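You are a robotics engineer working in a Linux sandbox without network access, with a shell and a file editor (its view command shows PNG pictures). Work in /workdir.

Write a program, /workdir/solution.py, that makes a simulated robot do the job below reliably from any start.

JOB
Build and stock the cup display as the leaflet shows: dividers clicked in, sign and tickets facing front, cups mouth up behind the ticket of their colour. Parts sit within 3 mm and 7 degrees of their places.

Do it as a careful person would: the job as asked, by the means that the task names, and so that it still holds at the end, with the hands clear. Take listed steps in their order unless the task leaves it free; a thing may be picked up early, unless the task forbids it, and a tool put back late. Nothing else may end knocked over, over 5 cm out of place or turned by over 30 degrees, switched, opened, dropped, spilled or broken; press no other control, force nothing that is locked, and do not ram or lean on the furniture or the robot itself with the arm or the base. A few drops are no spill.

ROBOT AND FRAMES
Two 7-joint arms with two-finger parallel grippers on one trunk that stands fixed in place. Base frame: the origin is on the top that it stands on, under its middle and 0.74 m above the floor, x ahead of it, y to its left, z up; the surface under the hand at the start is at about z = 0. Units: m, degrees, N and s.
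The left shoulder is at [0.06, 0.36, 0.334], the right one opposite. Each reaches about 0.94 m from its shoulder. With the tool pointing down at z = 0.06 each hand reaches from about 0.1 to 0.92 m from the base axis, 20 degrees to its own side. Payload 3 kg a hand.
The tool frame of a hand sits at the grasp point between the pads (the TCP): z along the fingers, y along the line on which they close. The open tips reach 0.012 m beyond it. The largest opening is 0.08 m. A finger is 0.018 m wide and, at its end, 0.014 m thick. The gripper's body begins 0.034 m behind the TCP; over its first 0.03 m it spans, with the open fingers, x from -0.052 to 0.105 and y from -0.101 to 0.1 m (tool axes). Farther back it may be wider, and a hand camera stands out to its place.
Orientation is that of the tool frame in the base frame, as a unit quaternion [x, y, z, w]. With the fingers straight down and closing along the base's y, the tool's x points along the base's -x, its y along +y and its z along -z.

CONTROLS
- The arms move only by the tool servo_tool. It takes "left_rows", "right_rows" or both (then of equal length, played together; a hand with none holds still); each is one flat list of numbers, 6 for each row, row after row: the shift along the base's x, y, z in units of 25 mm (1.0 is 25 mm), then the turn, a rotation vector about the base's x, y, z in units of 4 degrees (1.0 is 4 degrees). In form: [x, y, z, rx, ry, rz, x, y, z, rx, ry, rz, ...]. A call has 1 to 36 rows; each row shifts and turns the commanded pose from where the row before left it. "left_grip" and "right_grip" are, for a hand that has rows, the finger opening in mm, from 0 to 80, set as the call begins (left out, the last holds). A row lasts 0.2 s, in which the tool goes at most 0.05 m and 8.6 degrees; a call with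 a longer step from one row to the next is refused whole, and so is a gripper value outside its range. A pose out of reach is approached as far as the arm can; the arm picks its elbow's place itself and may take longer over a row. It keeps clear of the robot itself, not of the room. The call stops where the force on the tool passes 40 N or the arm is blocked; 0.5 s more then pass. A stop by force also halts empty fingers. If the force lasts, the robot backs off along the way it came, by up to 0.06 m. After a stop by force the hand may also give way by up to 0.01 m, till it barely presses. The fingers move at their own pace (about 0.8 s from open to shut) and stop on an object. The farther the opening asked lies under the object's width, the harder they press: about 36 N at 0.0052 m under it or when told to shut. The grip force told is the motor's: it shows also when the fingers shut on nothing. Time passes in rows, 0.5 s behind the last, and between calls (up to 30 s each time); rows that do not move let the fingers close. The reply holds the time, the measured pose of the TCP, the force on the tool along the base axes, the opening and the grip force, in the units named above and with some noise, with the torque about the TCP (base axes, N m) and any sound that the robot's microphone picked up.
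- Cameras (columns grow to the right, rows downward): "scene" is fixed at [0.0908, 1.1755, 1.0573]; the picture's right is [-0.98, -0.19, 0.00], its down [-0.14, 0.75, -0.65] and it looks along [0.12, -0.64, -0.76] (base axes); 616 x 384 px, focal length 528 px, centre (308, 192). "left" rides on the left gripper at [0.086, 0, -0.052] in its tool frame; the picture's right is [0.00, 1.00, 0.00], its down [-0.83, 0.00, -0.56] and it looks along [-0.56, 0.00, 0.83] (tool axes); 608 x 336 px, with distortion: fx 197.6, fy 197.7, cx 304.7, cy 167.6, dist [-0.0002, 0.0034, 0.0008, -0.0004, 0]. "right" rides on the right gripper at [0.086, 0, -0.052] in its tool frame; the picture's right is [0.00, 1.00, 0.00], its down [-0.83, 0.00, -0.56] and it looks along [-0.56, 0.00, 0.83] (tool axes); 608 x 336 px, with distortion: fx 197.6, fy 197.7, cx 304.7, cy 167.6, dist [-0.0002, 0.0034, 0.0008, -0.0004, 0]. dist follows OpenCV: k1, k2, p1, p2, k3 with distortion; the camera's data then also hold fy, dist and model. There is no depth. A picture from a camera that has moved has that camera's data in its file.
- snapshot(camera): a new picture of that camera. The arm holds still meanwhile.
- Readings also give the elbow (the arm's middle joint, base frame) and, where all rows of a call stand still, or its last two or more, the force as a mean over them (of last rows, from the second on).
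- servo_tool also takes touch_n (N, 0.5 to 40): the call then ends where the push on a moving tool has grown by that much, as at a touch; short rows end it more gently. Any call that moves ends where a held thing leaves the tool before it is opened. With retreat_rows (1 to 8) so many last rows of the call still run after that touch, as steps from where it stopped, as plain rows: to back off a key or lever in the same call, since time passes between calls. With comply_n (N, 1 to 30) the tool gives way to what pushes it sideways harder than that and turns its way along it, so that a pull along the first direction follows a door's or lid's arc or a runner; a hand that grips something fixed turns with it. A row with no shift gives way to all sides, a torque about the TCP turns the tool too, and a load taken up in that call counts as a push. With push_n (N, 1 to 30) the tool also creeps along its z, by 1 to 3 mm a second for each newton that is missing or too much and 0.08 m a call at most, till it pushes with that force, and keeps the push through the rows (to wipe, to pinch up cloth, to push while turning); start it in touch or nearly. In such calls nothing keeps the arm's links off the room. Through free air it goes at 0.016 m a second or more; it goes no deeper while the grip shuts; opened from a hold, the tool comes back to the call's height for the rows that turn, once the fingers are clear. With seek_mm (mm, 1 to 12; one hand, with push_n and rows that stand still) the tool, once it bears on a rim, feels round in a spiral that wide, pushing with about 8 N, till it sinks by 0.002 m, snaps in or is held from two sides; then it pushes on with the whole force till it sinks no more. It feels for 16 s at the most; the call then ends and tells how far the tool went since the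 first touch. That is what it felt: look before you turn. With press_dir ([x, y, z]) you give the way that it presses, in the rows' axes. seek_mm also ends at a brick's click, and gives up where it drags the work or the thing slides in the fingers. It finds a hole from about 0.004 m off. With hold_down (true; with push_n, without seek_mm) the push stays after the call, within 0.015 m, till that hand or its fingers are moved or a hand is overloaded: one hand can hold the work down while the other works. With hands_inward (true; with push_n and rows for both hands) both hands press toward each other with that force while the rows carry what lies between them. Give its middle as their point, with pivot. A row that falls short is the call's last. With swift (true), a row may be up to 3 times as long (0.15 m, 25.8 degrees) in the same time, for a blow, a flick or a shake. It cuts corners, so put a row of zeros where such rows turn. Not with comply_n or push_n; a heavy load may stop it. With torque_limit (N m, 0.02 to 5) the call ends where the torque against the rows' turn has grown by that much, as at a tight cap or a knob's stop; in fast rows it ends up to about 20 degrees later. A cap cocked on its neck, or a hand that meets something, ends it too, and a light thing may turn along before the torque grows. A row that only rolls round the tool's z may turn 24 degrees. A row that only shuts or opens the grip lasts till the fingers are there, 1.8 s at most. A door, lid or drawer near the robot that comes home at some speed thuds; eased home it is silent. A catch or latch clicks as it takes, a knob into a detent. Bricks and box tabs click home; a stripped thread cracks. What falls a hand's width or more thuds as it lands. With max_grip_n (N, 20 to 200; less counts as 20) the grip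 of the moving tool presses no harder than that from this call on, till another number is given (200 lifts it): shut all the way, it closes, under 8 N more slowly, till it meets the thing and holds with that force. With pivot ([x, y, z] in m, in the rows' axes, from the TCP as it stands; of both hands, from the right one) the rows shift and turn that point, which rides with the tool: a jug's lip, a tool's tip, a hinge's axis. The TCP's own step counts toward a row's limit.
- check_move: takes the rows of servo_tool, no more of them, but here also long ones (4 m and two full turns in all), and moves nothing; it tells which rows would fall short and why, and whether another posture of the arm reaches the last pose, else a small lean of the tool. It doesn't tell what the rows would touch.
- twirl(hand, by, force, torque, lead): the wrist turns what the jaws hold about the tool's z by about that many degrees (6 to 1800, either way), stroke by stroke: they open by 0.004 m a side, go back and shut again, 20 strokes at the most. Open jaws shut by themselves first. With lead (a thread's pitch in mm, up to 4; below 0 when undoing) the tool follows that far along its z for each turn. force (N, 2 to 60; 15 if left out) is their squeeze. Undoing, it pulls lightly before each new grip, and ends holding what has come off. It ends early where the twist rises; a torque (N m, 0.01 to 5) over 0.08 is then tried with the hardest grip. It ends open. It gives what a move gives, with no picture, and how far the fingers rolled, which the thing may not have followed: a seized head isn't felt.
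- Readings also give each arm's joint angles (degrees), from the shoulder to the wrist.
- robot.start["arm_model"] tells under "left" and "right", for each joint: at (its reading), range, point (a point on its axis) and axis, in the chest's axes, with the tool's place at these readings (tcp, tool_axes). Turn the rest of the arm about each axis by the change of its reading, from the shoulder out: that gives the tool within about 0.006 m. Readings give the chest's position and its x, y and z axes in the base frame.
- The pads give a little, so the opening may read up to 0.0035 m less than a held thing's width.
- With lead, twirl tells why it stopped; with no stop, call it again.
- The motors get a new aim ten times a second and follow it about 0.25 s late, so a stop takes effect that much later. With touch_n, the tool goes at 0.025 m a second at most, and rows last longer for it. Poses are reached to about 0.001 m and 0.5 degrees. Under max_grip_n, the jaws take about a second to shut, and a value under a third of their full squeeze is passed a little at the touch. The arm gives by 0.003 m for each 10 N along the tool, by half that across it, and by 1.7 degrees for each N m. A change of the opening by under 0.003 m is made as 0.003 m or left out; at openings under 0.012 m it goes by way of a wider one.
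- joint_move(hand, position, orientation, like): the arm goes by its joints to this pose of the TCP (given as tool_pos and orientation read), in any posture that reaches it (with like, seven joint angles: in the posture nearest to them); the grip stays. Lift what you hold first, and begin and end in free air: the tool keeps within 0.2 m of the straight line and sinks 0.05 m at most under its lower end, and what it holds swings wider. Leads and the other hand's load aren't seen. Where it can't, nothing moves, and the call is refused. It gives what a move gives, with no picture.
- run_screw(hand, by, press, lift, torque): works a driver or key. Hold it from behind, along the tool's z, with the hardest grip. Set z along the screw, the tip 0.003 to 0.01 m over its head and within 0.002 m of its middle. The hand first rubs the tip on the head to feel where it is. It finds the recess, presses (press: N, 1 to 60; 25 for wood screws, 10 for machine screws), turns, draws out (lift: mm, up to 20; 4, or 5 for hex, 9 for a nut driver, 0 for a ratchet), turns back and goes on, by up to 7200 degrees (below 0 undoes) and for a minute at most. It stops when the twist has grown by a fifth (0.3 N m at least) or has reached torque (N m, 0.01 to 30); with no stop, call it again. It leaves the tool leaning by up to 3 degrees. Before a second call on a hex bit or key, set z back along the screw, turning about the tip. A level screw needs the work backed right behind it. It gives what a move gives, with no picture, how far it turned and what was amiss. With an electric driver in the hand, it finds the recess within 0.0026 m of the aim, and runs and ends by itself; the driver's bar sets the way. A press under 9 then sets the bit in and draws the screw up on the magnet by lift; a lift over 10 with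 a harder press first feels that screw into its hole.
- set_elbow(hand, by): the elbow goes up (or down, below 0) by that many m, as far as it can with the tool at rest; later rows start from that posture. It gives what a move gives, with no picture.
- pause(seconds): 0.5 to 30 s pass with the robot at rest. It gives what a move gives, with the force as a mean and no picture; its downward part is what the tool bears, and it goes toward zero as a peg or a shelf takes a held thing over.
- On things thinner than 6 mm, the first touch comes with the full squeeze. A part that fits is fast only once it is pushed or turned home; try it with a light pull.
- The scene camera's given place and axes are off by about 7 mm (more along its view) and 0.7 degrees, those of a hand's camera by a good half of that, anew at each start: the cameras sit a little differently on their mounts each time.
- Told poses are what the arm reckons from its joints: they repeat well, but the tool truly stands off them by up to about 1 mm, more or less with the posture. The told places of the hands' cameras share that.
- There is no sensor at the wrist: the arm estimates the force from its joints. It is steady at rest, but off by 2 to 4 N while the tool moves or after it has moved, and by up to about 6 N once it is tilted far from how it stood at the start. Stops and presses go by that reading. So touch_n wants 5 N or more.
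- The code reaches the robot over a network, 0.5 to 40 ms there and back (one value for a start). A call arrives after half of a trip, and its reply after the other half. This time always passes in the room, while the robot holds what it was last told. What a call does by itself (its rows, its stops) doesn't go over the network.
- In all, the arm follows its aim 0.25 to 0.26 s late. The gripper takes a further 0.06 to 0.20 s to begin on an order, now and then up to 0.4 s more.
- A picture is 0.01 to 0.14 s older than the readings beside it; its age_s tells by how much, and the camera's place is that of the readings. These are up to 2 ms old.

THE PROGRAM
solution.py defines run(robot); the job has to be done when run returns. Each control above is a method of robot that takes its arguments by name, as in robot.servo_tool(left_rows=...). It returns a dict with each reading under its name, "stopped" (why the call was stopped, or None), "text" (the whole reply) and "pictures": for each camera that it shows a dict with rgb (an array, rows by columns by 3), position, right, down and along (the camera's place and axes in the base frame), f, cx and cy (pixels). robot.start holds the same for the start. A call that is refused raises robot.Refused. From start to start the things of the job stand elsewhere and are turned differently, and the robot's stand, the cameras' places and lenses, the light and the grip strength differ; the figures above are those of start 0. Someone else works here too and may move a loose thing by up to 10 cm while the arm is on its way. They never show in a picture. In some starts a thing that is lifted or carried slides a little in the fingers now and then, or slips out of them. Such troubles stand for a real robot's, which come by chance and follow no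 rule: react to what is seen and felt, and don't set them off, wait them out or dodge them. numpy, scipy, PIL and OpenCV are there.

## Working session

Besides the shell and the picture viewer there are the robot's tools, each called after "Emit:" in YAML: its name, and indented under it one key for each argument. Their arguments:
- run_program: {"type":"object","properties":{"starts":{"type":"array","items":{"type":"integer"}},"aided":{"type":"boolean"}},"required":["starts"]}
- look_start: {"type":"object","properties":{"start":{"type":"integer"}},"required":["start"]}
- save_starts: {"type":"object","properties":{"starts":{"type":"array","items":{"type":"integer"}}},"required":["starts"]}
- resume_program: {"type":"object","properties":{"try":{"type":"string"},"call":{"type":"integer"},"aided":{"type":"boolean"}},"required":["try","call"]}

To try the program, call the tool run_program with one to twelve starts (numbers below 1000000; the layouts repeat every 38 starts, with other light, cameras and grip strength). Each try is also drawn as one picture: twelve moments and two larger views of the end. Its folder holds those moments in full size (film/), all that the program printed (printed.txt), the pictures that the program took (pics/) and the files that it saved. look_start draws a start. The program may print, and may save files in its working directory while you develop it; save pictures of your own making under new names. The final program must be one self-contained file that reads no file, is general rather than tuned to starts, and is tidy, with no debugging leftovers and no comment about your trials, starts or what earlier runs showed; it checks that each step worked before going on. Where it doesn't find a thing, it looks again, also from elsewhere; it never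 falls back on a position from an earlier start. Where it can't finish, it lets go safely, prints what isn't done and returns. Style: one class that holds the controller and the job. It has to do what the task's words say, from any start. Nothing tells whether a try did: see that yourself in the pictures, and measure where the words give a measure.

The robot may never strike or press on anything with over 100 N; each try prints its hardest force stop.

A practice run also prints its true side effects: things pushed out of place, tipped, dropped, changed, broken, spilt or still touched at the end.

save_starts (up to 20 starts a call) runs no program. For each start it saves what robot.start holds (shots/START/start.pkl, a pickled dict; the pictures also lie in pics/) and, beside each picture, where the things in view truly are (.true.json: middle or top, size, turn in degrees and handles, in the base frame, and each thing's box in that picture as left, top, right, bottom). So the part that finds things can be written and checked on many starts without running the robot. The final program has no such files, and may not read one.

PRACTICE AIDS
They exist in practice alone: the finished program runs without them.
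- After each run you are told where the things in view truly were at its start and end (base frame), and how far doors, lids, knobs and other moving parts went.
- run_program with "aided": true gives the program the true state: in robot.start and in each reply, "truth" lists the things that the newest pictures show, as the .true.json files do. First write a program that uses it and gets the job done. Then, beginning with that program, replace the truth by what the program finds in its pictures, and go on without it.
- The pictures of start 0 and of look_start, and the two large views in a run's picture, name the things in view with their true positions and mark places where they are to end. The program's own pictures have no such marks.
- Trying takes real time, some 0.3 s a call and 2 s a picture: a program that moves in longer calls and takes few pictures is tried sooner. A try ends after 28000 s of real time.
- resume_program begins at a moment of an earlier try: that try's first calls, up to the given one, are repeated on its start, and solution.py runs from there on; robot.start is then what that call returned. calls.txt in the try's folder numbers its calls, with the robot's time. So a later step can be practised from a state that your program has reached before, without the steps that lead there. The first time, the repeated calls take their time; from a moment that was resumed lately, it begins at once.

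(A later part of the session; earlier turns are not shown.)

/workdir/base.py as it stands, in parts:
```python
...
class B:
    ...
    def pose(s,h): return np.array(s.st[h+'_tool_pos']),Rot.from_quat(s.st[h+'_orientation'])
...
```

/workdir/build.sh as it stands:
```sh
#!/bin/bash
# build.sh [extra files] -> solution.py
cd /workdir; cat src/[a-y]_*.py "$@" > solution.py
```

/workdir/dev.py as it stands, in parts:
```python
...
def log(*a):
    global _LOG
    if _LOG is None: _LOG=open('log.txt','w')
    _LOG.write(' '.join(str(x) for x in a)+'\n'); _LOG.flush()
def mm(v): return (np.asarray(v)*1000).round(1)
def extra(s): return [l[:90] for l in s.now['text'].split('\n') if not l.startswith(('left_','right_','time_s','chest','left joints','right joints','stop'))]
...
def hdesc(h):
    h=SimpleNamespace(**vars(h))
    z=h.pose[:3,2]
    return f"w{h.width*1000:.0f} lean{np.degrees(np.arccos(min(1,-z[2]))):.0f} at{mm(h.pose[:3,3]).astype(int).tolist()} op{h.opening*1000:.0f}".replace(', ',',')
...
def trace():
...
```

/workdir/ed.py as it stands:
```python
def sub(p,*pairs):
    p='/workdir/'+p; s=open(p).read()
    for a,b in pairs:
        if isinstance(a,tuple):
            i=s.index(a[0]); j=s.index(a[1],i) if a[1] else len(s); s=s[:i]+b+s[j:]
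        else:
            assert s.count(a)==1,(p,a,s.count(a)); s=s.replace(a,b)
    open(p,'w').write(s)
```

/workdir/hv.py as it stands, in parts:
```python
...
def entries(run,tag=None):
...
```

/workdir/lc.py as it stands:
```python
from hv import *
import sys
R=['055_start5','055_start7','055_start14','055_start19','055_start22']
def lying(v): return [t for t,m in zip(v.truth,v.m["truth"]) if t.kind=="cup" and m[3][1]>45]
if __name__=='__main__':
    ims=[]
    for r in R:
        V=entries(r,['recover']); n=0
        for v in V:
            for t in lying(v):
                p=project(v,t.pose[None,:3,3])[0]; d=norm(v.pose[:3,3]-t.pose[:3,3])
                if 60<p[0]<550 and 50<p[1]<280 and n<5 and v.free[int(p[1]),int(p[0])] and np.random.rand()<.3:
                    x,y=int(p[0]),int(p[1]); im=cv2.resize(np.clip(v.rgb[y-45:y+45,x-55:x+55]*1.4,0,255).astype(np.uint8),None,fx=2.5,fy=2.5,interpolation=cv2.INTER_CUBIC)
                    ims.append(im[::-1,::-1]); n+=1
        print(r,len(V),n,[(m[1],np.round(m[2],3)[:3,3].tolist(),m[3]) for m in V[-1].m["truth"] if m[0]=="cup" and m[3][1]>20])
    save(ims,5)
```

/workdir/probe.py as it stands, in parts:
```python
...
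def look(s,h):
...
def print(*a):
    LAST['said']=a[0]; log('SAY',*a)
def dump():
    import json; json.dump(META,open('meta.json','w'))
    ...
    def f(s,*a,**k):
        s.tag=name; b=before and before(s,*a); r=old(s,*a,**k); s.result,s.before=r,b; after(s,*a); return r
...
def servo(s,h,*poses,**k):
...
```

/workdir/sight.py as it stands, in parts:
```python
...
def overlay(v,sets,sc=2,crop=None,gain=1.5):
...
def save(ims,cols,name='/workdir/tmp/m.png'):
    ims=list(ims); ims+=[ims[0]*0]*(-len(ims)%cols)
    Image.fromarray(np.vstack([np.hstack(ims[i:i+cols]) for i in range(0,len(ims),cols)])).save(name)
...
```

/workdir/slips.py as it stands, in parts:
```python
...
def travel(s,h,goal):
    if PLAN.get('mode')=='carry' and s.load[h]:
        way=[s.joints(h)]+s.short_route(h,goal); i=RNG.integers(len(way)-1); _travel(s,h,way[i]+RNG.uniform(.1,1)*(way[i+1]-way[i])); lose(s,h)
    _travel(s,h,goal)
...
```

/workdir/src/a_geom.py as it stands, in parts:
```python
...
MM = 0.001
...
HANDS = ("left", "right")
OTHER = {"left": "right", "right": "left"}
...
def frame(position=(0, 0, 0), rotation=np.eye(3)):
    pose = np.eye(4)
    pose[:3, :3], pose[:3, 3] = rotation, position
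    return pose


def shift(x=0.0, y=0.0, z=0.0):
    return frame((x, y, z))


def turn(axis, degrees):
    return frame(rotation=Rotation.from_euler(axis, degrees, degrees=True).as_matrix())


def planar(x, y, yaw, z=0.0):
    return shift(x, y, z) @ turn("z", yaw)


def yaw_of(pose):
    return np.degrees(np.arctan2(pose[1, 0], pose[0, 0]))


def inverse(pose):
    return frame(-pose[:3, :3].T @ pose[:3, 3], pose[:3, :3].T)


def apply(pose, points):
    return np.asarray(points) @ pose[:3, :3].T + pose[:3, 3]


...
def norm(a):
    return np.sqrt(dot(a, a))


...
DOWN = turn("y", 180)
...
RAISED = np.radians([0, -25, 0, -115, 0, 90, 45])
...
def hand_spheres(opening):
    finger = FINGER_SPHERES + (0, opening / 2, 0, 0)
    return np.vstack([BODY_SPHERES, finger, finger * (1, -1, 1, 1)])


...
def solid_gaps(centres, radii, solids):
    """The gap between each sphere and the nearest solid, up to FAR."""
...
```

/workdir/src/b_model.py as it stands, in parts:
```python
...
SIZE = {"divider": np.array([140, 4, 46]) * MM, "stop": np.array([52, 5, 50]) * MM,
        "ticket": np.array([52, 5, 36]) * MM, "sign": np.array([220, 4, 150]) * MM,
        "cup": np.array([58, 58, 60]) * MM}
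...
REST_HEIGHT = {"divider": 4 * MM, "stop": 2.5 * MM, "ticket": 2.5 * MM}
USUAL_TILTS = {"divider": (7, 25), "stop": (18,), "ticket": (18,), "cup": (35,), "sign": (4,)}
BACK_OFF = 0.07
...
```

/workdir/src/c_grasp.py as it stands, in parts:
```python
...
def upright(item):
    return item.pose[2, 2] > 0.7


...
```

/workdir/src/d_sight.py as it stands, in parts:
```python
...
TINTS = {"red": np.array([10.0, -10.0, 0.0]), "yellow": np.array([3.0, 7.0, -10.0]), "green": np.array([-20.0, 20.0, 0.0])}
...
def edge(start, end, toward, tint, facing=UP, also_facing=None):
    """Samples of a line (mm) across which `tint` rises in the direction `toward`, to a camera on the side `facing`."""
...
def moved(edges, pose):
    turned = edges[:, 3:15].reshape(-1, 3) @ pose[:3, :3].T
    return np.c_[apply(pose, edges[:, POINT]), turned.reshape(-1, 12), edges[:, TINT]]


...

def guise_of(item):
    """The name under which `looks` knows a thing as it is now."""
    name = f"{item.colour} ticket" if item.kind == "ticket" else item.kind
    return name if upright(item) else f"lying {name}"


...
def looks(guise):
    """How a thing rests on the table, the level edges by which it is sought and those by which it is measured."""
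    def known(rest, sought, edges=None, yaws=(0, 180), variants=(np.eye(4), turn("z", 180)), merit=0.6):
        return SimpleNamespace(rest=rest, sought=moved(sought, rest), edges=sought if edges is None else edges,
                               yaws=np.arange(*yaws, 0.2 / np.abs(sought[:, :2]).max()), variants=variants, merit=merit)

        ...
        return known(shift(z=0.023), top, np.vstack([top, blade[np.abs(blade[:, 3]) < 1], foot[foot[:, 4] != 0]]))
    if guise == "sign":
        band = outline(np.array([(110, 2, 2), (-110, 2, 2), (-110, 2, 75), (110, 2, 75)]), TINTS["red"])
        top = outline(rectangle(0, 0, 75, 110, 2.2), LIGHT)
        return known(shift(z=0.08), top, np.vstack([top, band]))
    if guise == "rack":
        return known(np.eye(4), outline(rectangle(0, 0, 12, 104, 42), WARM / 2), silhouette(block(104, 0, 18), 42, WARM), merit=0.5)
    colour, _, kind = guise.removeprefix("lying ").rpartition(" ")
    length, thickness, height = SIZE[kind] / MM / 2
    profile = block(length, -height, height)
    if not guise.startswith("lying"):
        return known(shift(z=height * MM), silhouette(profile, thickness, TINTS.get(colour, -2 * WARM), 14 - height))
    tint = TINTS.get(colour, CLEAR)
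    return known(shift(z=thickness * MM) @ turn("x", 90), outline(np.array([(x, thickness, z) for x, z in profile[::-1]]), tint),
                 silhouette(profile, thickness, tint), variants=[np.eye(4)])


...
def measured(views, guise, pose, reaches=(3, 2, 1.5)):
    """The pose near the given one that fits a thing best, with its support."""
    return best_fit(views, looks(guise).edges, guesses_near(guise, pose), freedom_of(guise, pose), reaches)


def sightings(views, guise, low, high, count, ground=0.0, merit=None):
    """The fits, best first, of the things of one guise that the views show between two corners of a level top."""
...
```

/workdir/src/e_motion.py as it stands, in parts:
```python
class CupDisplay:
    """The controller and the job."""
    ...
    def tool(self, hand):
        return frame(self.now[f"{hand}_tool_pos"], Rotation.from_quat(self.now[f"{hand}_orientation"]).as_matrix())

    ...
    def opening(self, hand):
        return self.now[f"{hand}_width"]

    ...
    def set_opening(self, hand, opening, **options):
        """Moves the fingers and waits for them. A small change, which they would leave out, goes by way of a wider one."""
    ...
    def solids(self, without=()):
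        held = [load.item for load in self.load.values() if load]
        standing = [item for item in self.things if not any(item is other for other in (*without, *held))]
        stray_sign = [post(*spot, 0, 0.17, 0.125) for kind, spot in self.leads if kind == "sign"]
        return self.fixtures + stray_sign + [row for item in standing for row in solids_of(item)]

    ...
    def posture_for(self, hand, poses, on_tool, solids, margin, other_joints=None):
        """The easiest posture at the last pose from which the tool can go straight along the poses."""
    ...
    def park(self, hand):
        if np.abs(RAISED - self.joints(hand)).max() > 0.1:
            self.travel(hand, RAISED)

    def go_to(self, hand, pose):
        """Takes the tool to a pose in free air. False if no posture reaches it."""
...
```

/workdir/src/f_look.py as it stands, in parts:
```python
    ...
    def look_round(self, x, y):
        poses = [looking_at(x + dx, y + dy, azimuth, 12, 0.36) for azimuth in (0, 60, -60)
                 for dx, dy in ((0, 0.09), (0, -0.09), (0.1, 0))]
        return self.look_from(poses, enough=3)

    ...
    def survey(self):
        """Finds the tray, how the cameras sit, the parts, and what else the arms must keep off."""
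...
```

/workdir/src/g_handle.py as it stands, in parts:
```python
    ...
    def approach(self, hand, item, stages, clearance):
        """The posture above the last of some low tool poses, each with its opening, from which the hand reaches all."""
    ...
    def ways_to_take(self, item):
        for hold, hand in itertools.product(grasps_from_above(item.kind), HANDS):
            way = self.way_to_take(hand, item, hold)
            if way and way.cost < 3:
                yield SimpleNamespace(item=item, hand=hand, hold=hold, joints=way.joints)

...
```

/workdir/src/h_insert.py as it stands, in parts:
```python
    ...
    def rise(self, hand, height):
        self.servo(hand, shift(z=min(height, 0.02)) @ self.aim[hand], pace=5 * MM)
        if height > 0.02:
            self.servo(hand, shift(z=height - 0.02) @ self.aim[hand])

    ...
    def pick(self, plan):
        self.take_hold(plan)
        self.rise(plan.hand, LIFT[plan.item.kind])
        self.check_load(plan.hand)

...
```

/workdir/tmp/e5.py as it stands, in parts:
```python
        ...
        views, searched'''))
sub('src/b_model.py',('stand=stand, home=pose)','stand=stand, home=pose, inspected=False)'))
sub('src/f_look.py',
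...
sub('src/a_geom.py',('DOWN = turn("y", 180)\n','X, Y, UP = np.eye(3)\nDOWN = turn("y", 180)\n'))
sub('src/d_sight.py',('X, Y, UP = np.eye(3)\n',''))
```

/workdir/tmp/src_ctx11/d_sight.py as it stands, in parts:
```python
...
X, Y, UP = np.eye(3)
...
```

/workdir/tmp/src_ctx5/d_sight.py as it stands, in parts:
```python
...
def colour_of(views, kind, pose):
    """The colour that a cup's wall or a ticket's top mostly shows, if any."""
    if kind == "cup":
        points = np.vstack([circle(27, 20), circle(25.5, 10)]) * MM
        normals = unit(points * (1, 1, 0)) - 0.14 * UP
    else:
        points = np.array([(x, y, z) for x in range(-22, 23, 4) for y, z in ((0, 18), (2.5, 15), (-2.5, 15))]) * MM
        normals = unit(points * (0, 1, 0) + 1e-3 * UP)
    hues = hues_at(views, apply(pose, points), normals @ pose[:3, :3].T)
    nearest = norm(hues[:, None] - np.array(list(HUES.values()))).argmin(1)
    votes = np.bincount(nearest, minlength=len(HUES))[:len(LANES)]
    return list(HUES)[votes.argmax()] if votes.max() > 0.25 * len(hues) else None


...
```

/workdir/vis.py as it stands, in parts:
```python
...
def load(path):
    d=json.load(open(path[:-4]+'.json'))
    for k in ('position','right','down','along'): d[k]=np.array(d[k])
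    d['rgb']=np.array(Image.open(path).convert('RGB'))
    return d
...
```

```bash
cd /workdir; cp -r src tmp/src_ctx12; python - <<'E'
from ed import sub
sub('src/d_sight.py',
('''def guise_of(item):
    """The name under which `looks` knows a thing as it is now."""
    name = f"{item.colour} ticket" if item.kind == "ticket" else item.kind
    return name if upright(item) else f"lying {name}"
''','''def cup_wall(tint):
    """Samples of a cup's coloured wall: its flanks, from wherever it is seen, and its border with the white rim."""
    before, after = (apply(turn("z", angle), (1, 0, -0.14)) for angle in (-7.5, 7.5))
    facet = [edge((22, 0, -20), (28.3, 0, 25), -X, tint, side * before, -side * after) for side in (1, -1)]
    facet.append(edge((28.5, -2.9, 27), (28.5, 2.9, 27), -UP, tint, (1, 0, -0.3)))
    return np.vstack([moved(np.vstack(facet), turn("z", angle)) for angle in range(0, 360, 15)])


def guise_of(item):
    """The name under which `looks` knows a thing as it is now."""
    if not upright(item):
        return " ".join(filter(None, ("lying", item.colour, item.kind)))
    return f"{item.colour} ticket" if item.kind == "ticket" else item.kind
'''),
('''    length, thickness, height = SIZE[kind] / MM / 2
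    profile''','''    if kind == "cup":
        lines = [edge((0, 22 * side, -20), (0, 28.3 * side, 25), -side * Y, TINTS[colour]) for side in (1, -1)]
        lines.append(edge((-25, -18, 26), (-25, 18, 26), -UP, TINTS[colour]))
        return known(shift(z=24.5 * MM) @ turn("y", 82), np.vstack(lines), cup_wall(TINTS[colour]), (0, 360), [np.eye(4)])
    length, thickness, height = SIZE[kind] / MM / 2
    profile'''))
E
./build.sh dev.py; cat > lc2.py <<'E'
from lc import *
import time
ims=[]; E=[]
for r in R:
    V=entries(r,['recover']); n=0; last=None
    for i in range(0,len(V)-2,3):
        W=V[i:i+3]
        for t in lying(W[1]):
            c=t.pose[:3,3]
            if max(norm(v.pose[:2,3]-c[:2]) for v in W)>.28 or not all(any(norm(u.pose[:3,3]-c)<.002 for u in lying(v)) for v in W): continue
            t0=time.time(); F=sightings(W,f'lying {t.colour} cup',c[:2]-.14,c[:2]+.14,5,0,.3); dt=time.time()-t0
            good=[f for f in F if norm(f.pose[:3,3]-c)<.012]; bad=[f for f in F if norm(f.pose[:3,3]-c)>.03]
            if n<7: print(r,i,t.colour,'d%.2f'%norm(W[0].pose[:3,3]-c),'%.1fs'%dt,good and ('%.2f %.2f'%(good[0].merit,good[0].share),mm(apply(inverse(good[0].pose),c)),round(yaw_of(good[0].pose@turn('y',-82)))),['%.2f'%f.share for f in bad[:2]])
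            if good: E.append(apply(inverse(good[0].pose),c))
            if good and n<1: ims+=[overlay(v,[(looks(f'lying {t.colour} cup').edges,good[0].pose)],3,(110,90)) for v in W]
            n+=1
print(mm(np.median(E,0)),mm(np.std(E,0)),len(E))
save(ims,3)
E
python lc2.py
```

```text
055_start5 12 red d0.35 0.1s ('0.74 0.73', array([-0.2, -0.3,  2.1]), -84) []
055_start5 15 red d0.35 0.1s ('0.72 0.70', array([-0.3, -0.2,  1.7]), -84) []
055_start5 30 red d0.42 0.1s ('0.67 0.62', array([-0.3, -0.4,  1.3]), -86) []
055_start5 33 red d0.35 0.1s ('0.74 0.72', array([-0.1,  0.5,  2.6]), -86) []
055_start5 33 green d0.34 0.1s ('0.65 0.50', array([ 1. , -0.6, 10.7]), 23) []
055_start5 36 red d0.34 0.1s ('0.68 0.63', array([-0.3,  0.4,  1.5]), -85) []
055_start5 36 green d0.37 0.2s ('0.61 0.53', array([-0.3,  2.4,  1.6]), -74) []
055_start7 24 yellow d0.36 0.2s ('0.82 0.74', array([-0.2, -1.1,  2.1]), 2) []
055_start7 27 yellow d0.36 0.2s ('0.81 0.73', array([-0.2, -1.3,  2.3]), 2) ['0.25']
055_start7 30 yellow d0.34 0.2s ('0.72 0.66', array([-0.2, -1.4,  1.9]), 2) []
055_start7 48 yellow d0.37 0.2s ('0.68 0.58', array([ 0.9, -2.5,  2.5]), 15) []
055_start7 51 yellow d0.36 0.1s ('0.59 0.48', array([ 0.8, -2.5,  2.1]), 15) []
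055_start7 54 yellow d0.18 0.1s ('0.63 0.42', array([ 0.8, -1.5,  1.8]), 12) []
055_start7 57 yellow d0.42 0.1s ('0.53 0.51', array([ 0.8, -2. ,  2. ]), 15) []
055_start14 6 red d0.36 0.1s ('0.72 0.66', array([ 0.9, -0.5,  3.1]), -29) []
055_start14 9 red d0.36 0.2s ('0.72 0.66', array([ 1. , -0.7,  3.2]), -29) []
055_start14 24 red d0.40 0.1s ('0.70 0.63', array([ 0.9, -0.7,  2.9]), -30) []
055_start14 27 red d0.35 0.2s ('0.67 0.57', array([ 0.8, -0.7,  2. ]), -31) []
055_start14 30 red d0.35 0.2s ('0.74 0.70', array([ 0.9, -1. ,  3.2]), -29) []
055_start14 45 red d0.34 0.1s ('0.71 0.63', array([ 0.9, -1.5,  2.8]), -30) []
055_start14 48 red d0.33 0.2s ('0.68 0.58', array([ 1. , -1.3,  3.2]), -29) []
055_start19 3 yellow d0.39 0.2s ('0.78 0.70', array([ 0.9, -0.7,  2.5]), -57) []
055_start19 6 yellow d0.39 0.2s ('0.79 0.71', array([ 0.9, -0.9,  2.7]), -57) []
055_start19 9 yellow d0.22 0.2s ('0.58 0.49', array([ 0.8, -1.3,  2. ]), -57) ['0.20']
055_start19 27 yellow d0.40 0.2s ('0.81 0.80', array([ 0.6, -1.2,  0.9]), -58) []
055_start19 30 yellow d0.38 0.2s ('0.79 0.71', array([ 0.9, -0.5,  2.7]), -57) ['0.30']
055_start19 30 green d0.33 0.2s ('0.69 0.66', array([-0.2,  0.4,  2.3]), -71) ['0.35']
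055_start19 33 yellow d0.36 0.1s ('0.79 0.70', array([ 0.8, -0.8,  2. ]), -57) ['0.34']
055_start22 6 red d0.35 0.1s ('0.80 0.71', array([-0.2,  2. ,  2.1]), -155) ['0.26']
055_start22 9 red d0.35 0.1s ('0.81 0.72', array([-0.2,  2. ,  2.2]), -155) ['0.27']
055_start22 12 red d0.33 0.2s ('0.76 0.72', array([-0.3,  1.2,  1.7]), -154) ['0.27']
055_start22 30 red d0.35 0.1s ('0.79 0.70', array([-0.2,  1.5,  2. ]), -155) []
055_start22 33 red d0.34 0.1s ('0.64 0.38', array([-0.3,  1.6,  1.7]), -153) ['0.31']
055_start22 36 red d0.31 0.2s ('0.56 0.48', array([-0.3,  1.6,  1.1]), -153) []
055_start22 39 red d0.40 0.2s ('0.63 0.62', array([-0.3,  1.1,  1.6]), -154) ['0.30']
[-0.1  0.4  2.2] [0.5 1.7 1.4] 129
```

View /workdir/tmp/m.png

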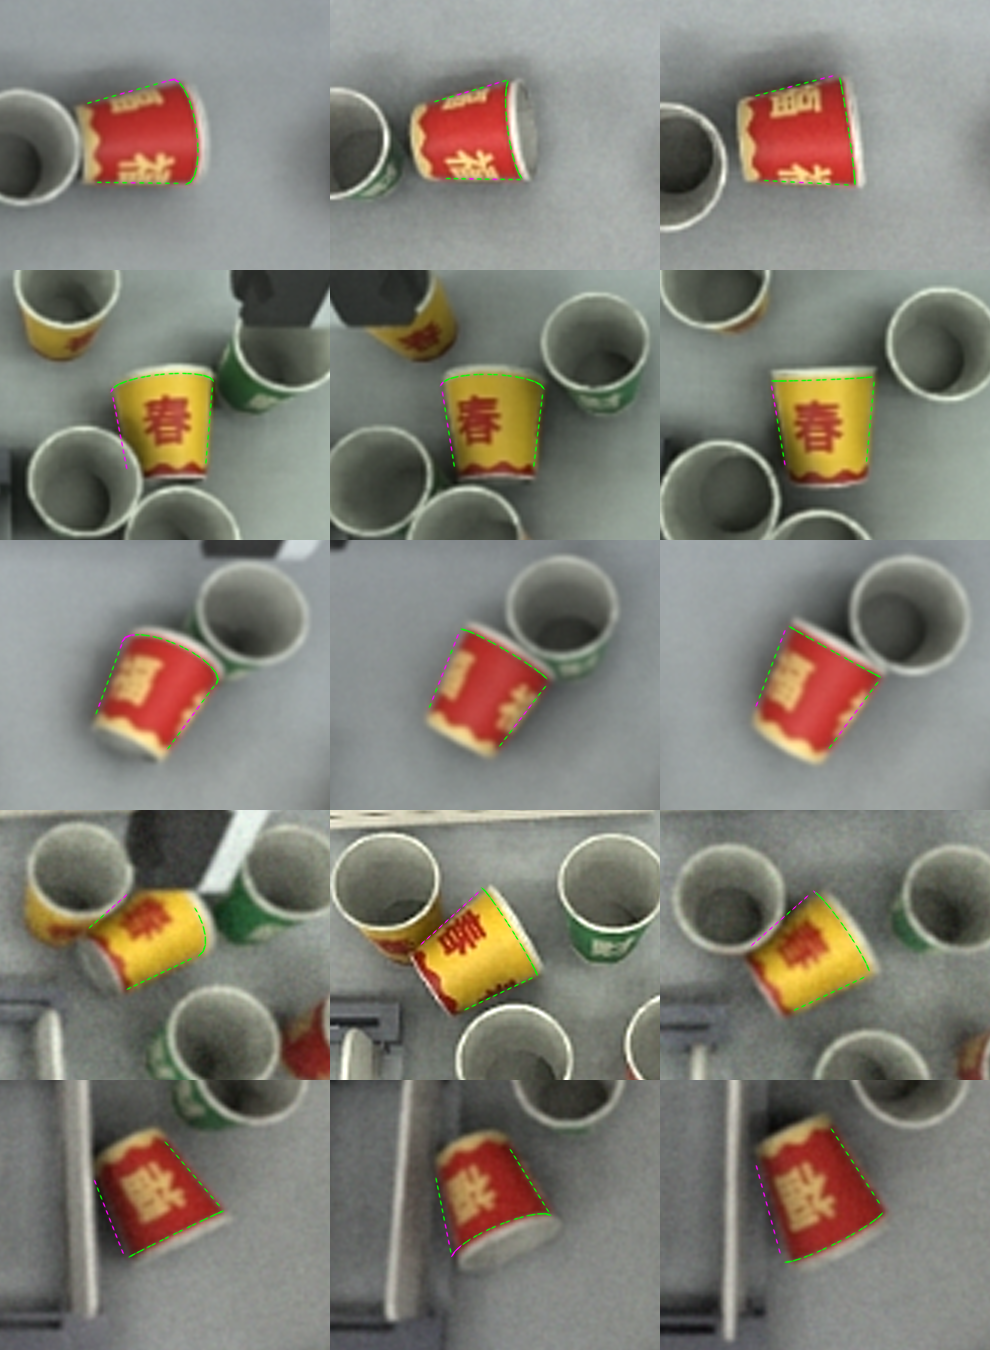

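```bash
cd /workdir; python - <<'E'
from ed import sub
sub('src/d_sight.py',
('edge((22, 0, -20), (28.3, 0, 25), -X','edge((21.3, 0, -20), (27.1, 0, 23), -X'),
('edge((28.5, -2.9, 27), (28.5, 2.9, 27), -UP','edge((27.3, -2.9, 25.3), (27.3, 2.9, 25.3), -UP'),
('edge((0, 22 * side, -20), (0, 28.3 * side, 25)','edge((0, 21.3 * side, -20), (0, 27.1 * side, 23)'),
('edge((-25, -18, 26), (-25, 18, 26)','edge((-25, -18, 25), (-25, 18, 25)'))
E
./build.sh dev.py; sed -i 's/if n<7: print/if n<3 or t.colour=="green" and n<12: print/; s/if good and n<1:/if good and t.colour=="green" and len(ims)<12 and n%5==0:/' lc2.py; python lc2.py
```

```text
055_start5 12 red d0.35 0.1s ('0.73 0.72', array([-0.5,  0.5,  0.3]), -84) []
055_start5 15 red d0.35 0.2s ('0.72 0.71', array([-0.5,  0.5,  0.2]), -85) []
055_start5 30 red d0.42 0.1s ('0.69 0.70', array([-0.4,  0.5,  0.5]), -85) []
055_start5 33 green d0.34 0.2s ('0.66 0.50', array([0.8, 0.7, 9. ]), 22) []
055_start5 36 green d0.37 0.1s ('0.67 0.67', array([-0.4,  1.8,  0.7]), -73) []
055_start5 39 green d0.34 0.1s ('0.56 0.37', array([0.2, 1.2, 5.2]), 22) ['0.30']
055_start5 54 green d0.37 0.1s ('0.70 0.69', array([-0.4,  1.9,  0.5]), -74) ['0.27']
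055_start7 24 yellow d0.36 0.1s ('0.89 0.89', array([-0.5,  0.3,  0.2]), 1) []
055_start7 27 yellow d0.36 0.1s ('0.88 0.87', array([-0.4,  0. ,  0.4]), 2) []
055_start7 30 yellow d0.34 0.1s ('0.77 0.78', array([-0.5, -0.1,  0.3]), 2) []
055_start14 6 red d0.36 0.1s ('0.75 0.72', array([0.7, 0.4, 1.3]), -30) []
055_start14 9 red d0.36 0.1s ('0.76 0.73', array([0.7, 0. , 1.4]), -30) []
055_start14 24 red d0.40 0.1s ('0.72 0.68', array([ 0.7, -0.3,  1.4]), -30) []
055_start19 3 yellow d0.39 0.1s ('0.87 0.88', array([0.6, 0.6, 0.6]), -57) []
055_start19 6 yellow d0.39 0.1s ('0.87 0.89', array([0.6, 0.5, 0.8]), -57) []
055_start19 9 yellow d0.22 0.1s ('0.69 0.73', array([ 0.4,  0.1, -0.5]), -59) ['0.17']
055_start19 30 green d0.33 0.2s ('0.74 0.76', array([-0.4,  1.4,  0.6]), -70) ['0.29', '0.27']
055_start19 33 green d0.33 0.2s ('0.56 0.36', array([ 0.1, -3.6,  4.4]), 25) ['0.41', '0.31']
055_start19 54 green d0.41 0.2s ('0.70 0.69', array([-0.4,  2.4,  0.5]), -69) ['0.32', '0.24']
055_start19 81 green d0.36 0.2s ('0.70 0.71', array([-0.4,  1.6,  1. ]), -70) ['0.29']
055_start22 6 red d0.35 0.1s ('0.86 0.84', array([-0.4,  1. ,  0.4]), -154) []
055_start22 9 red d0.35 0.1s ('0.86 0.84', array([-0.4,  1. ,  0.5]), -154) ['0.28']
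055_start22 12 red d0.33 0.2s ('0.76 0.75', array([-0.5,  1.6,  0.3]), -153) ['0.34']
[-0.4  0.4  0.5] [0.5 1.  1.6] 129
```

View /workdir/tmp/m.png

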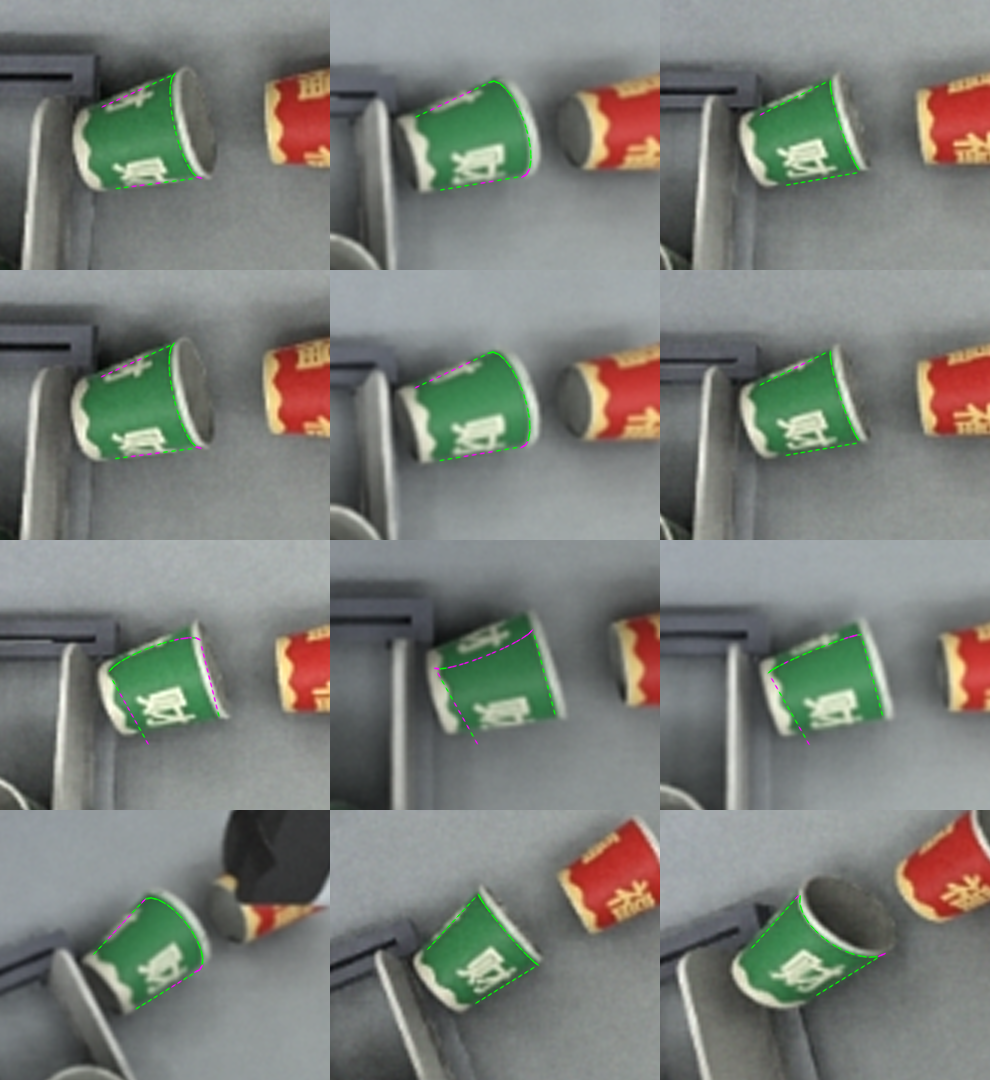

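```bash
cd /workdir; python - <<'E'
from ed import sub
sub('src/d_sight.py',
('''        return known(shift(z=24.5 * MM) @ turn("y", 82), np.vstack(lines), cup_wall(TINTS[colour]), (0, 360), [np.eye(4)])
''','''        quarters = [inverse(CUP_ON_ITS_SIDE) @ turn("z", angle) @ CUP_ON_ITS_SIDE for angle in (0, 90, 180, 270)]
        return known(CUP_ON_ITS_SIDE, np.vstack(lines), cup_wall(TINTS[colour]), (0, 360), quarters)
'''))
sub('src/b_model.py',('USUAL_TILTS =','CUP_ON_ITS_SIDE = shift(z=24.3 * MM) @ turn("y", 82.3)\nUSUAL_TILTS ='))
E
cat z_run.py; tail -22 probe.py; cat > cupx.py <<'E'
def cup_truth(s,h,c):
    s.look(h); t=min((t for t in s.truth if t.kind=='cup'),key=lambda t:norm(t.pose[:3,3]-c),default=None)
    return t and (mm(t.pose[:3,3]).tolist(),t.raw)
def clear_spot(s):
    g=np.array([(x,y,0.) for x in np.arange(.28,.46,.02) for y in np.arange(-.5,.6,.02)])
    S=s.solids()[1:]
    r=np.array([solid_gaps(g,rad,S)>0 for rad in np.arange(.02,.2,.01)]).sum(0)
    return g[r.argmax()][:2],r.max()
def experiment(s):
    s.survey()
    for zc in (-12,10):
        cups=[t for t in s.things if t.kind=='cup' and upright(t)]
        (x,y),r=clear_spot(s); log('spot',x,y,r)
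        for cup in cups:
            ws=[w for w in s.ways_to_take(cup) if abs(w.hold.pose[2,2])<.9 and w.hold.pose[2,3]<.025]
            if ws: break
        p=ws[0]; log('pick',hdesc(p.hold)); s.pick(p); h=p.hand
        log(' held w',mm(s.opening(h)),cup_truth(s,h,s.tool(h)[:3,3]),'expected',mm((s.tool(h)@s.load[h].pose)[:3,3]))
        opts=[planar(x,y,yaw,.09)@turn('y',75)@turn('z',a)@p.hold.pose for yaw in range(0,360,30) for a in range(0,360,30)]
        for T in sorted(opts,key=lambda T:T[2,2]):
            if s.go_to(h,T): break
        s.servo(h,shift(z=-.035)@T,touch_n=8)
        log(' before release',cup_truth(s,h,np.array([x,y,.05])),'expected',mm((s.tool(h)@s.load[h].pose)[:3,3]))
        s.set_opening(h,.03); s.load[h]=None; s.servo(h,s.aim[h]@shift(z=-.05)); s.rise(h,.08)
        s.things=[t for t in s.things if t is not cup]
        V=s.look_round(x,y); F=sightings(V,f'lying {cup.colour} cup',(x-.14,y-.14),(x+.14,y+.14),5,0,.3)
        log('found',[(round(f.merit,2),mm(f.pose[:3,3])) for f in F],cup_truth(s,V[-1].hand,np.array([x,y,.02])))
        if not F or F[0].merit<.55: continue
        cup.pose=F[0].pose; s.things.append(cup)
        best=None
        for h,flip in itertools.product(HANDS,(0,180)):
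            c=apply(cup.pose,(0,0,zc*MM)); T=planar(c[0],c[1],yaw_of(cup.pose@turn('y',-82))+flip,c[2]+2*MM)@DOWN
            s.known={}; w=s.approach(h,cup,[(T,.072)],0)
            if w and (not best or w.cost<best[0].cost): best=w,h,T
        w,h,T=best; hold=inverse(cup.pose)@T
        s.park(OTHER[h]); s.set_opening(h,.072,max_grip_n=200); s.travel(h,w.joints)
        f=measured([s.look(h)],guise_of(cup),cup.pose,(6,4,3,2,1.5)); log(' again',f.share,mm(f.pose[:3,3]),cup_truth(s,h,c)); cup.pose=f.pose; T=cup.pose@hold
        s.servo(h,shift(z=.03)@T,touch_n=8); s.servo(h,T,touch_n=8,pace=3*MM)
        W=2*(24+(zc+9)*.135)
        for d in (-2,0,1,2,3,4,5,6,8,10):
            s.servo(h,rest=4,opening=(W+8)*MM); s.servo(h,rest=6,opening=(W-d)*MM)
            a=(W-d,mm(s.opening(h)),s.now[h+'_grasp_force'],extra(s))
            s.servo(h,shift(z=.02)@T,pace=5*MM,rest=2); log('  zc',zc,'d',d,a,cup_truth(s,h,c)); s.servo(h,T,pace=5*MM)
            if 'crack' in str(a): break
        s.set_opening(h,.072); s.rise(h,.1)
    dump()
def run(robot):
    trace(); s=CupDisplay(robot)
    try: experiment(s)
    except Exception: log('CRASH',_tb.format_exc()); dump()
E
./build.sh dev.py probe.py cupx.py; python -c "import solution"
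```

```text
def run(robot):
    CupDisplay(robot).run()
CupDisplay.carry_out=carry_out
_sweep=CupDisplay.sweep
def sweep(s,p):
    log(f"[{s.now['time_s']:.0f}s {_time.time()-T0:.0f}r] SWEEP",p.item.kind,mm(p.item.pose[:3,3]),p.item.pose[:3,2].round(2),p.hand,mm(p.step)); return _sweep(s,p)
CupDisplay.sweep=sweep
_ft=CupDisplay.follow_tray
def follow_tray(s,v):
    p=s.tray.pose; _ft(s,v)
    if s.tray.pose is not p: log('    TRAY',mm(p[:2,3]),'->',mm(s.tray.pose[:2,3]),'%.1f'%yaw_of(s.tray.pose))
CupDisplay.follow_tray=follow_tray
def run(robot):
    s=CupDisplay(robot); LAST['s']=s
    try:
        s.run()
    except BaseException: log('CRASH',_tb.format_exc()[-700:])
    dump(); log('end',s.now['time_s'],round(_time.time()-T0),'placed',sum(bool(p.item) for p in s.places))
_fs=fallen_sightings
def fallen_sightings(views,name,spot,radius):
    r=_fs(views,name,spot,radius)
    log('     ','far' if radius>.1 else 'close',name,len(views),mm(spot).round(),[(mm(f.pose[:3,3]).round().astype(int).tolist(),int(np.degrees(np.arccos(np.clip(f.pose[2,2],-1,1)))),round(float(f.merit),2)) for f in r[:1]])
    for m in META[-len(views):] if views else []: m['fall']=(name,list(spot),radius,len(META)); m['raw']=list(SEEN.values())
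    return r
```

Emit:
run_program:
  starts: [5,14]
  aided: true

```text
start 5: the program ran to its end; ended at 226 s after 159 calls; force stops 0; side effects: none; picture: runs/056_start5/film.png
truly, at the start (base frame, m): front stop middle [0.194, -0.091, 0.03], turned -94.0 degrees; red price ticket middle [0.142, -0.156, 0.023], turned -94.0 degrees; small red cup middle [0.35, -0.14, 0.03], turned -90.0 degrees; small red cup middle [0.441, -0.258, 0.03], turned -81.0 degrees; front stop middle [0.19, -0.159, 0.03], turned -94.0 degrees; yellow price ticket middle [0.138, -0.224, 0.023], turned -94.0 degrees; small yellow cup middle [0.345, -0.269, 0.03], turned -48.0 degrees; small yellow cup middle [0.457, -0.015, 0.03], turned 94.0 degrees; front stop middle [0.186, -0.227, 0.03], turned -94.0 degrees; green price ticket middle [0.146, -0.088, 0.023], turned -94.0 degrees; small green cup middle [0.35, -0.052, 0.03], turned -40.0 degrees; small green cup middle [0.524, -0.126, 0.03], turned -95.0 degrees; header sign middle [0.406, 0.435, 0.08], turned -91.0 degrees; lane divider middle [0.291, 0.3, 0.023], turned -79.0 degrees; lane divider middle [0.271, 0.359, 0.023], turned -98.0 degrees; lane divider middle [0.253, 0.406, 0.023], turned -82.0 degrees
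truly, at the end (base frame, m): front stop middle [0.194, -0.091, 0.03], turned -94.0 degrees; red price ticket middle [0.142, -0.156, 0.023], turned -94.0 degrees; small red cup middle [0.336, 0.167, 0.036], turned -12.0 degrees; small red cup middle [0.441, -0.258, 0.03], turned -81.0 degrees; front stop middle [0.19, -0.159, 0.03], turned -94.0 degrees; yellow price ticket middle [0.138, -0.224, 0.023], turned -94.0 degrees; small yellow cup middle [0.345, -0.269, 0.03], turned -48.0 degrees; small yellow cup middle [0.457, -0.015, 0.03], turned 94.0 degrees; front stop middle [0.186, -0.227, 0.03], turned -94.0 degrees; green price ticket middle [0.146, -0.088, 0.023], turned -94.0 degrees; small green cup middle [0.355, 0.156, 0.096], turned 7.0 degrees; small green cup middle [0.524, -0.126, 0.03], turned -95.0 degrees; header sign middle [0.409, 0.435, 0.08], turned -91.0 degrees; lane divider middle [0.291, 0.3, 0.023], turned -79.0 degrees; lane divider middle [0.271, 0.359, 0.023], turned -98.0 degrees; lane divider middle [0.253, 0.406, 0.023], turned -82.0 degrees

start 14: the program ran to its end; ended at 218 s after 158 calls; force stops 0; side effects: none; picture: runs/056_start14/film.png
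truly, at the start (base frame, m): front stop middle [0.192, -0.055, 0.03], turned -97.0 degrees; red price ticket middle [0.136, -0.117, 0.023], turned -97.0 degrees; small red cup middle [0.35, -0.14, 0.03], turned -90.0 degrees; small red cup middle [0.452, -0.254, 0.03], turned -106.0 degrees; front stop middle [0.184, -0.123, 0.03], turned -97.0 degrees; yellow price ticket middle [0.128, -0.184, 0.023], turned -97.0 degrees; small yellow cup middle [0.335, -0.25, 0.03], turned -92.0 degrees; small yellow cup middle [0.475, -0.035, 0.03], turned 148.0 degrees; front stop middle [0.176, -0.19, 0.03], turned -97.0 degrees; green price ticket middle [0.145, -0.049, 0.023], turned -97.0 degrees; small green cup middle [0.35, -0.052, 0.03], turned -40.0 degrees; small green cup middle [0.45, -0.157, 0.03], turned -68.0 degrees; header sign middle [0.512, 0.379, 0.08], turned -80.0 degrees; lane divider middle [0.277, 0.311, 0.023], turned -106.0 degrees; lane divider middle [0.317, 0.377, 0.023], turned -89.0 degrees; lane divider middle [0.31, 0.418, 0.023], turned -85.0 degrees
truly, at the end (base frame, m): front stop middle [0.192, -0.055, 0.03], turned -97.0 degrees; red price ticket middle [0.136, -0.117, 0.023], turned -97.0 degrees; small red cup middle [0.35, -0.14, 0.03], turned -90.0 degrees; small red cup middle [0.42, 0.159, 0.03], turned -4.0 degrees; front stop middle [0.184, -0.123, 0.03], turned -97.0 degrees; yellow price ticket middle [0.128, -0.184, 0.023], turned -97.0 degrees; small yellow cup middle [0.36, 0.12, 0.039], turned -23.0 degrees; small yellow cup middle [0.475, -0.035, 0.03], turned 148.0 degrees; front stop middle [0.176, -0.19, 0.03], turned -97.0 degrees; green price ticket middle [0.145, -0.049, 0.023], turned -97.0 degrees; small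 green cup middle [0.35, -0.052, 0.03], turned -40.0 degrees; small green cup middle [0.45, -0.157, 0.03], turned -68.0 degrees; header sign middle [0.512, 0.379, 0.08], turned -80.0 degrees; lane divider middle [0.277, 0.311, 0.023], turned -106.0 degrees; lane divider middle [0.317, 0.377, 0.023], turned -89.0 degrees; lane divider middle [0.31, 0.418, 0.023], turned -85.0 degrees
```

```bash
cd /workdir; cut -c1-190 runs/056_start5/log.txt runs/056_start14/log.txt
```

```text
SURVEY tray [301.9 130.3] 0.09 missing [] maxerr 1.5 unmatched 1 fixtures 103 lying 0 93s 127r
spot 0.28 0.580000000000001 9
pick w3 lean31 at[-6,25,22] op13
  seen cup [0.9,0.2,0.0] y0 t0 share 0.90
 held w 4.2 ([347.0, -140.0, 110.0], (-94.0, 0)) expected [ 348.8 -140.2  110. ]
  ! l [311.4 183.3  97.6] e [0. 0. 0.] [0. 0. 0.] F [ 2 -1  0] w 4.6  ['left hand out of reach, approached as far as the arm can: row 11 (row 11: the arm would me']
  ! l [311.4 183.3  97.6] e [0. 0. 0.] [0. 0. 0.] F [ 2 -1  0] w 4.6  ['left hand out of reach, approached as far as the arm can: row 11 (row 11: the arm would me']
 before release ([343.0, 175.0, 99.0], (-25.0, 46)) expected [344.7 176.5 100.2]
  ! l [298.6 201.1 106. ] e [0. 0. 0.] [0. 0. 0.] F [ 2  0 -2] w 30.4  ['left hand out of reach, approached as far as the arm can: row 2 (row 2: the arm would meet']
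  ! l [298.6 201.1 106. ] e [0. 0. 0.] [0. 0. 0.] F [ 2  0 -2] w 30.4  ['left hand out of reach, approached as far as the arm can: row 2 (row 2: the arm would meet']
  ! l [298.1 201.3 127. ] e [0. 0. 0.] [0. 0. 0.] F [ 1  2 -1] w 30.4  ['left hand out of reach, approached as far as the arm can: row 1 (row 1: the arm would meet']
  ! l [298.1 201.3 127. ] e [0. 0. 0.] [0. 0. 0.] F [ 1  2 -1] w 30.4  ['left hand out of reach, approached as far as the arm can: row 1 (row 1: the arm would meet']
found [] ([335.0, 166.0, 36.0], (-12.0, 0))
spot 0.28 0.580000000000001 9
pick w3 lean31 at[-6,25,22] op13
  seen cup [0.7,-0.0,0.0] y0 t0 share 0.95
 held w 4.2 ([348.0, -52.0, 110.0], (-44.0, 1)) expected [349.3 -52.1 110.4]
  ! l [318.  176.6 104.4] e [0. 0. 0.] [0. 0. 0.] F [ 0  0 -2] w 4.2  ['left hand out of reach, approached as far as the arm can: row 9 (row 9: joint 4 at its end']
  ! l [318.  176.6 104.4] e [0. 0. 0.] [0. 0. 0.] F [ 0  0 -2] w 4.2  ['left hand out of reach, approached as far as the arm can: row 9 (row 9: joint 4 at its end']
 before release ([335.0, 166.0, 36.0], (-12.0, 0)) expected [348.9 162.  102.6]
  ! l [318.1 176.5 104.4] e [0. 0. 0.] [0. 0. 0.] F [ 0  0 -2] w 30.4  ['left hand out of reach, approached as far as the arm can: row 1 (row 1: joint 4 at its end']
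  ! l [318.1 176.5 104.4] e [0. 0. 0.] [0. 0. 0.] F [ 0  0 -2] w 30.4  ['left hand out of reach, approached as far as the arm can: row 1 (row 1: joint 4 at its end']
  ! l [318.5 176.9 121.3] e [0. 0. 0.] [0. 0. 0.] F [ 0  1 -4] w 30.4  ['left hand out of reach, approached as far as the arm can: row 1 (row 1: the arm would meet']
  ! l [318.5 176.9 121.3] e [0. 0. 0.] [0. 0. 0.] F [ 0  1 -4] w 30.4  ['left hand out of reach, approached as far as the arm can: row 1 (row 1: the arm would meet']
found [] ([336.0, 167.0, 36.0], (-12.0, 0))
SURVEY tray [301.8 129.9] -0.01 missing [] maxerr 1.2 unmatched 1 fixtures 103 lying 0 83s 122r
spot 0.32000000000000006 0.580000000000001 10
pick w3 lean31 at[-6,25,22] op13
  seen cup [0.3,0.1,0.0] y0 t0 share 0.97
 held w 4.7 ([333.0, -250.0, 111.0], (-96.0, 0)) expected [ 334.7 -250.5  110.6]
  ! l [320.3 134.   96. ] e [0. 0. 0.] [0. 0. 0.] F [ 0  1 -1] w 4.7  ['left hand out of reach, approached as far as the arm can: row 13 (row 13: the arm would me']
  ! l [320.3 134.   96. ] e [0. 0. 0.] [0. 0. 0.] F [ 0  1 -1] w 4.7  ['left hand out of reach, approached as far as the arm can: row 13 (row 13: the arm would me']
 before release ([353.0, 127.0, 100.0], (-26.0, 48)) expected [353.9 128.4  99.2]
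  ! l [311.  146.1 102.2] e [0. 0. 0.] [0. 0. 0.] F [ 0  0 -1] w 29.6  ['left hand out of reach, approached as far as the arm can: row 1 (row 1: the arm would meet']
  ! l [311.  146.1 102.2] e [0. 0. 0.] [0. 0. 0.] F [ 0  0 -1] w 29.6  ['left hand out of reach, approached as far as the arm can: row 1 (row 1: the arm would meet']
  ! l [310.7 146.2 141.8] e [0. 0. 0.] [0. 0. 0.] F [1 1 0] w 29.6  ['left hand out of reach, approached as far as the arm can: row 1 (row 1: the arm would meet']
  ! l [310.7 146.2 141.8] e [0. 0. 0.] [0. 0. 0.] F [1 1 0] w 29.6  ['left hand out of reach, approached as far as the arm can: row 1 (row 1: the arm would meet']
found [] ([363.0, 120.0, 40.0], (-22.0, 56))
spot 0.32000000000000006 0.580000000000001 10
pick w3 lean31 at[-6,25,22] op13
  seen cup [1.1,0.0,0.0] y0 t0 share 0.96
 held w 4.7 ([449.0, -254.0, 110.0], (-110.0, 0)) expected [ 450.8 -253.7  110. ]
  ! l [375.1 173.9  91.4] e [0. 0. 0.] [0. 0. 0.] F [1 0 0] w 4.7  ['left hand out of reach, approached as far as the arm can: row 15 (row 15: the arm would me']
  ! l [375.1 173.9  91.4] e [0. 0. 0.] [0. 0. 0.] F [1 0 0] w 4.7  ['left hand out of reach, approached as far as the arm can: row 15 (row 15: the arm would me']
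 before release ([409.0, 172.0, 97.0], (-35.0, 53)) expected [409.  173.5  96.9]
  ! l [375.3 173.9  91.4] e [0. 0. 0.] [0. 0. 0.] F [1 0 0] w 29.6  ['left hand out of reach, approached as far as the arm can: row 1 (row 1: the arm would meet']
  ! l [375.3 173.9  91.4] e [0. 0. 0.] [0. 0. 0.] F [1 0 0] w 29.6  ['left hand out of reach, approached as far as the arm can: row 1 (row 1: the arm would meet']
found [] ([420.0, 159.0, 30.0], (-4.0, 0))
```

```bash
cd /workdir; python - <<'E'
from ed import sub
sub('cupx.py',("planar(x,y,yaw,.09)@turn('y',75)","planar(x,y,yaw,.15)@turn('y',80)"),
("            if s.go_to(h,T): break\n        s.servo(h,shift(z=-.035)@T,touch_n=8)","            if s.posture_for(h,[shift(z=-.11)@T,shift(z=-.05)@T,T],hand_spheres(.03),s.solids(),.003,RAISED) and s.go_to(h,T): break\n        else: raise RuntimeError('no pose')\n        s.servo(h,shift(z=-.11)@T,touch_n=8)"),
("s.servo(h,s.aim[h]@shift(z=-.05)); s.rise(h,.08)","s.servo(h,frame(.05*(T@inverse(p.hold.pose))[:3,2])@s.aim[h]); s.rise(h,.12)"),
("np.arange(.28,.46,.02) for y in np.arange(-.5,.6,.02)","np.arange(.34,.5,.02) for y in np.arange(-.52,-.3,.02)"))
E
./build.sh dev.py probe.py cupx.py; python -c "import solution"
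```

```text
(no output)
```

Emit:
run_program:
  starts: [14]
  aided: true

```text
start 14: the program ran to its end; ended at 123 s after 97 calls; force stops 0; side effects: cups green is still touched; picture: runs/057_start14/film.png
truly, at the start (base frame, m): front stop middle [0.192, -0.055, 0.03], turned -97.0 degrees; red price ticket middle [0.136, -0.117, 0.023], turned -97.0 degrees; small red cup middle [0.35, -0.14, 0.03], turned -90.0 degrees; small red cup middle [0.452, -0.254, 0.03], turned -106.0 degrees; front stop middle [0.184, -0.123, 0.03], turned -97.0 degrees; yellow price ticket middle [0.128, -0.184, 0.023], turned -97.0 degrees; small yellow cup middle [0.335, -0.25, 0.03], turned -92.0 degrees; small yellow cup middle [0.475, -0.035, 0.03], turned 148.0 degrees; front stop middle [0.176, -0.19, 0.03], turned -97.0 degrees; green price ticket middle [0.145, -0.049, 0.023], turned -97.0 degrees; small green cup middle [0.35, -0.052, 0.03], turned -40.0 degrees; small green cup middle [0.45, -0.157, 0.03], turned -68.0 degrees; header sign middle [0.512, 0.379, 0.08], turned -80.0 degrees; lane divider middle [0.277, 0.311, 0.023], turned -106.0 degrees; lane divider middle [0.317, 0.377, 0.023], turned -89.0 degrees; lane divider middle [0.31, 0.418, 0.023], turned -85.0 degrees
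truly, at the end (base frame, m): front stop middle [0.192, -0.055, 0.03], turned -97.0 degrees; red price ticket middle [0.136, -0.117, 0.023], turned -97.0 degrees; small red cup middle [0.35, -0.14, 0.03], turned -90.0 degrees; small red cup middle [0.452, -0.254, 0.03], turned -106.0 degrees; front stop middle [0.184, -0.123, 0.03], turned -97.0 degrees; yellow price ticket middle [0.128, -0.184, 0.023], turned -97.0 degrees; small yellow cup middle [0.335, -0.25, 0.03], turned -92.0 degrees; small yellow cup middle [0.475, -0.035, 0.03], turned 148.0 degrees; front stop middle [0.176, -0.19, 0.03], turned -97.0 degrees; green price ticket middle [0.145, -0.049, 0.023], turned -97.0 degrees; small green cup middle [0.348, -0.052, 0.11], turned -44.0 degrees; small green cup middle [0.45, -0.157, 0.03], turned -68.0 degrees; header sign middle [0.512, 0.379, 0.08], turned -80.0 degrees; lane divider middle [0.277, 0.311, 0.023], turned -106.0 degrees; lane divider middle [0.317, 0.377, 0.023], turned -89.0 degrees; lane divider middle [0.31, 0.418, 0.023], turned -85.0 degrees
```

```bash
cd /workdir; cut -c1-170 runs/057_start14/log.txt
```

```text
SURVEY tray [302.  129.9] -0.00 missing [] maxerr 0.9 unmatched 1 fixtures 102 lying 0 88s 115r
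spot 0.34 -0.31999999999999984 2
pick w3 lean31 at[-6,25,22] op13
  seen cup [0.5,0.2,0.0] y0 t0 share 0.97
 held w 4.3 ([348.0, -52.0, 110.0], (-44.0, 0)) expected [349.8 -51.7 109.8]
CRASH Traceback (most recent call last):
  File "solution.py", line 2196, in run
    try: experiment(s)
         ~~~~~~~~~~^^^
  File "solution.py", line 2168, in experiment
    else: raise RuntimeError('no pose')
          ^^^^^^^^^^^^^^^^^^^^^^^^^^^^^
RuntimeError: no pose
```

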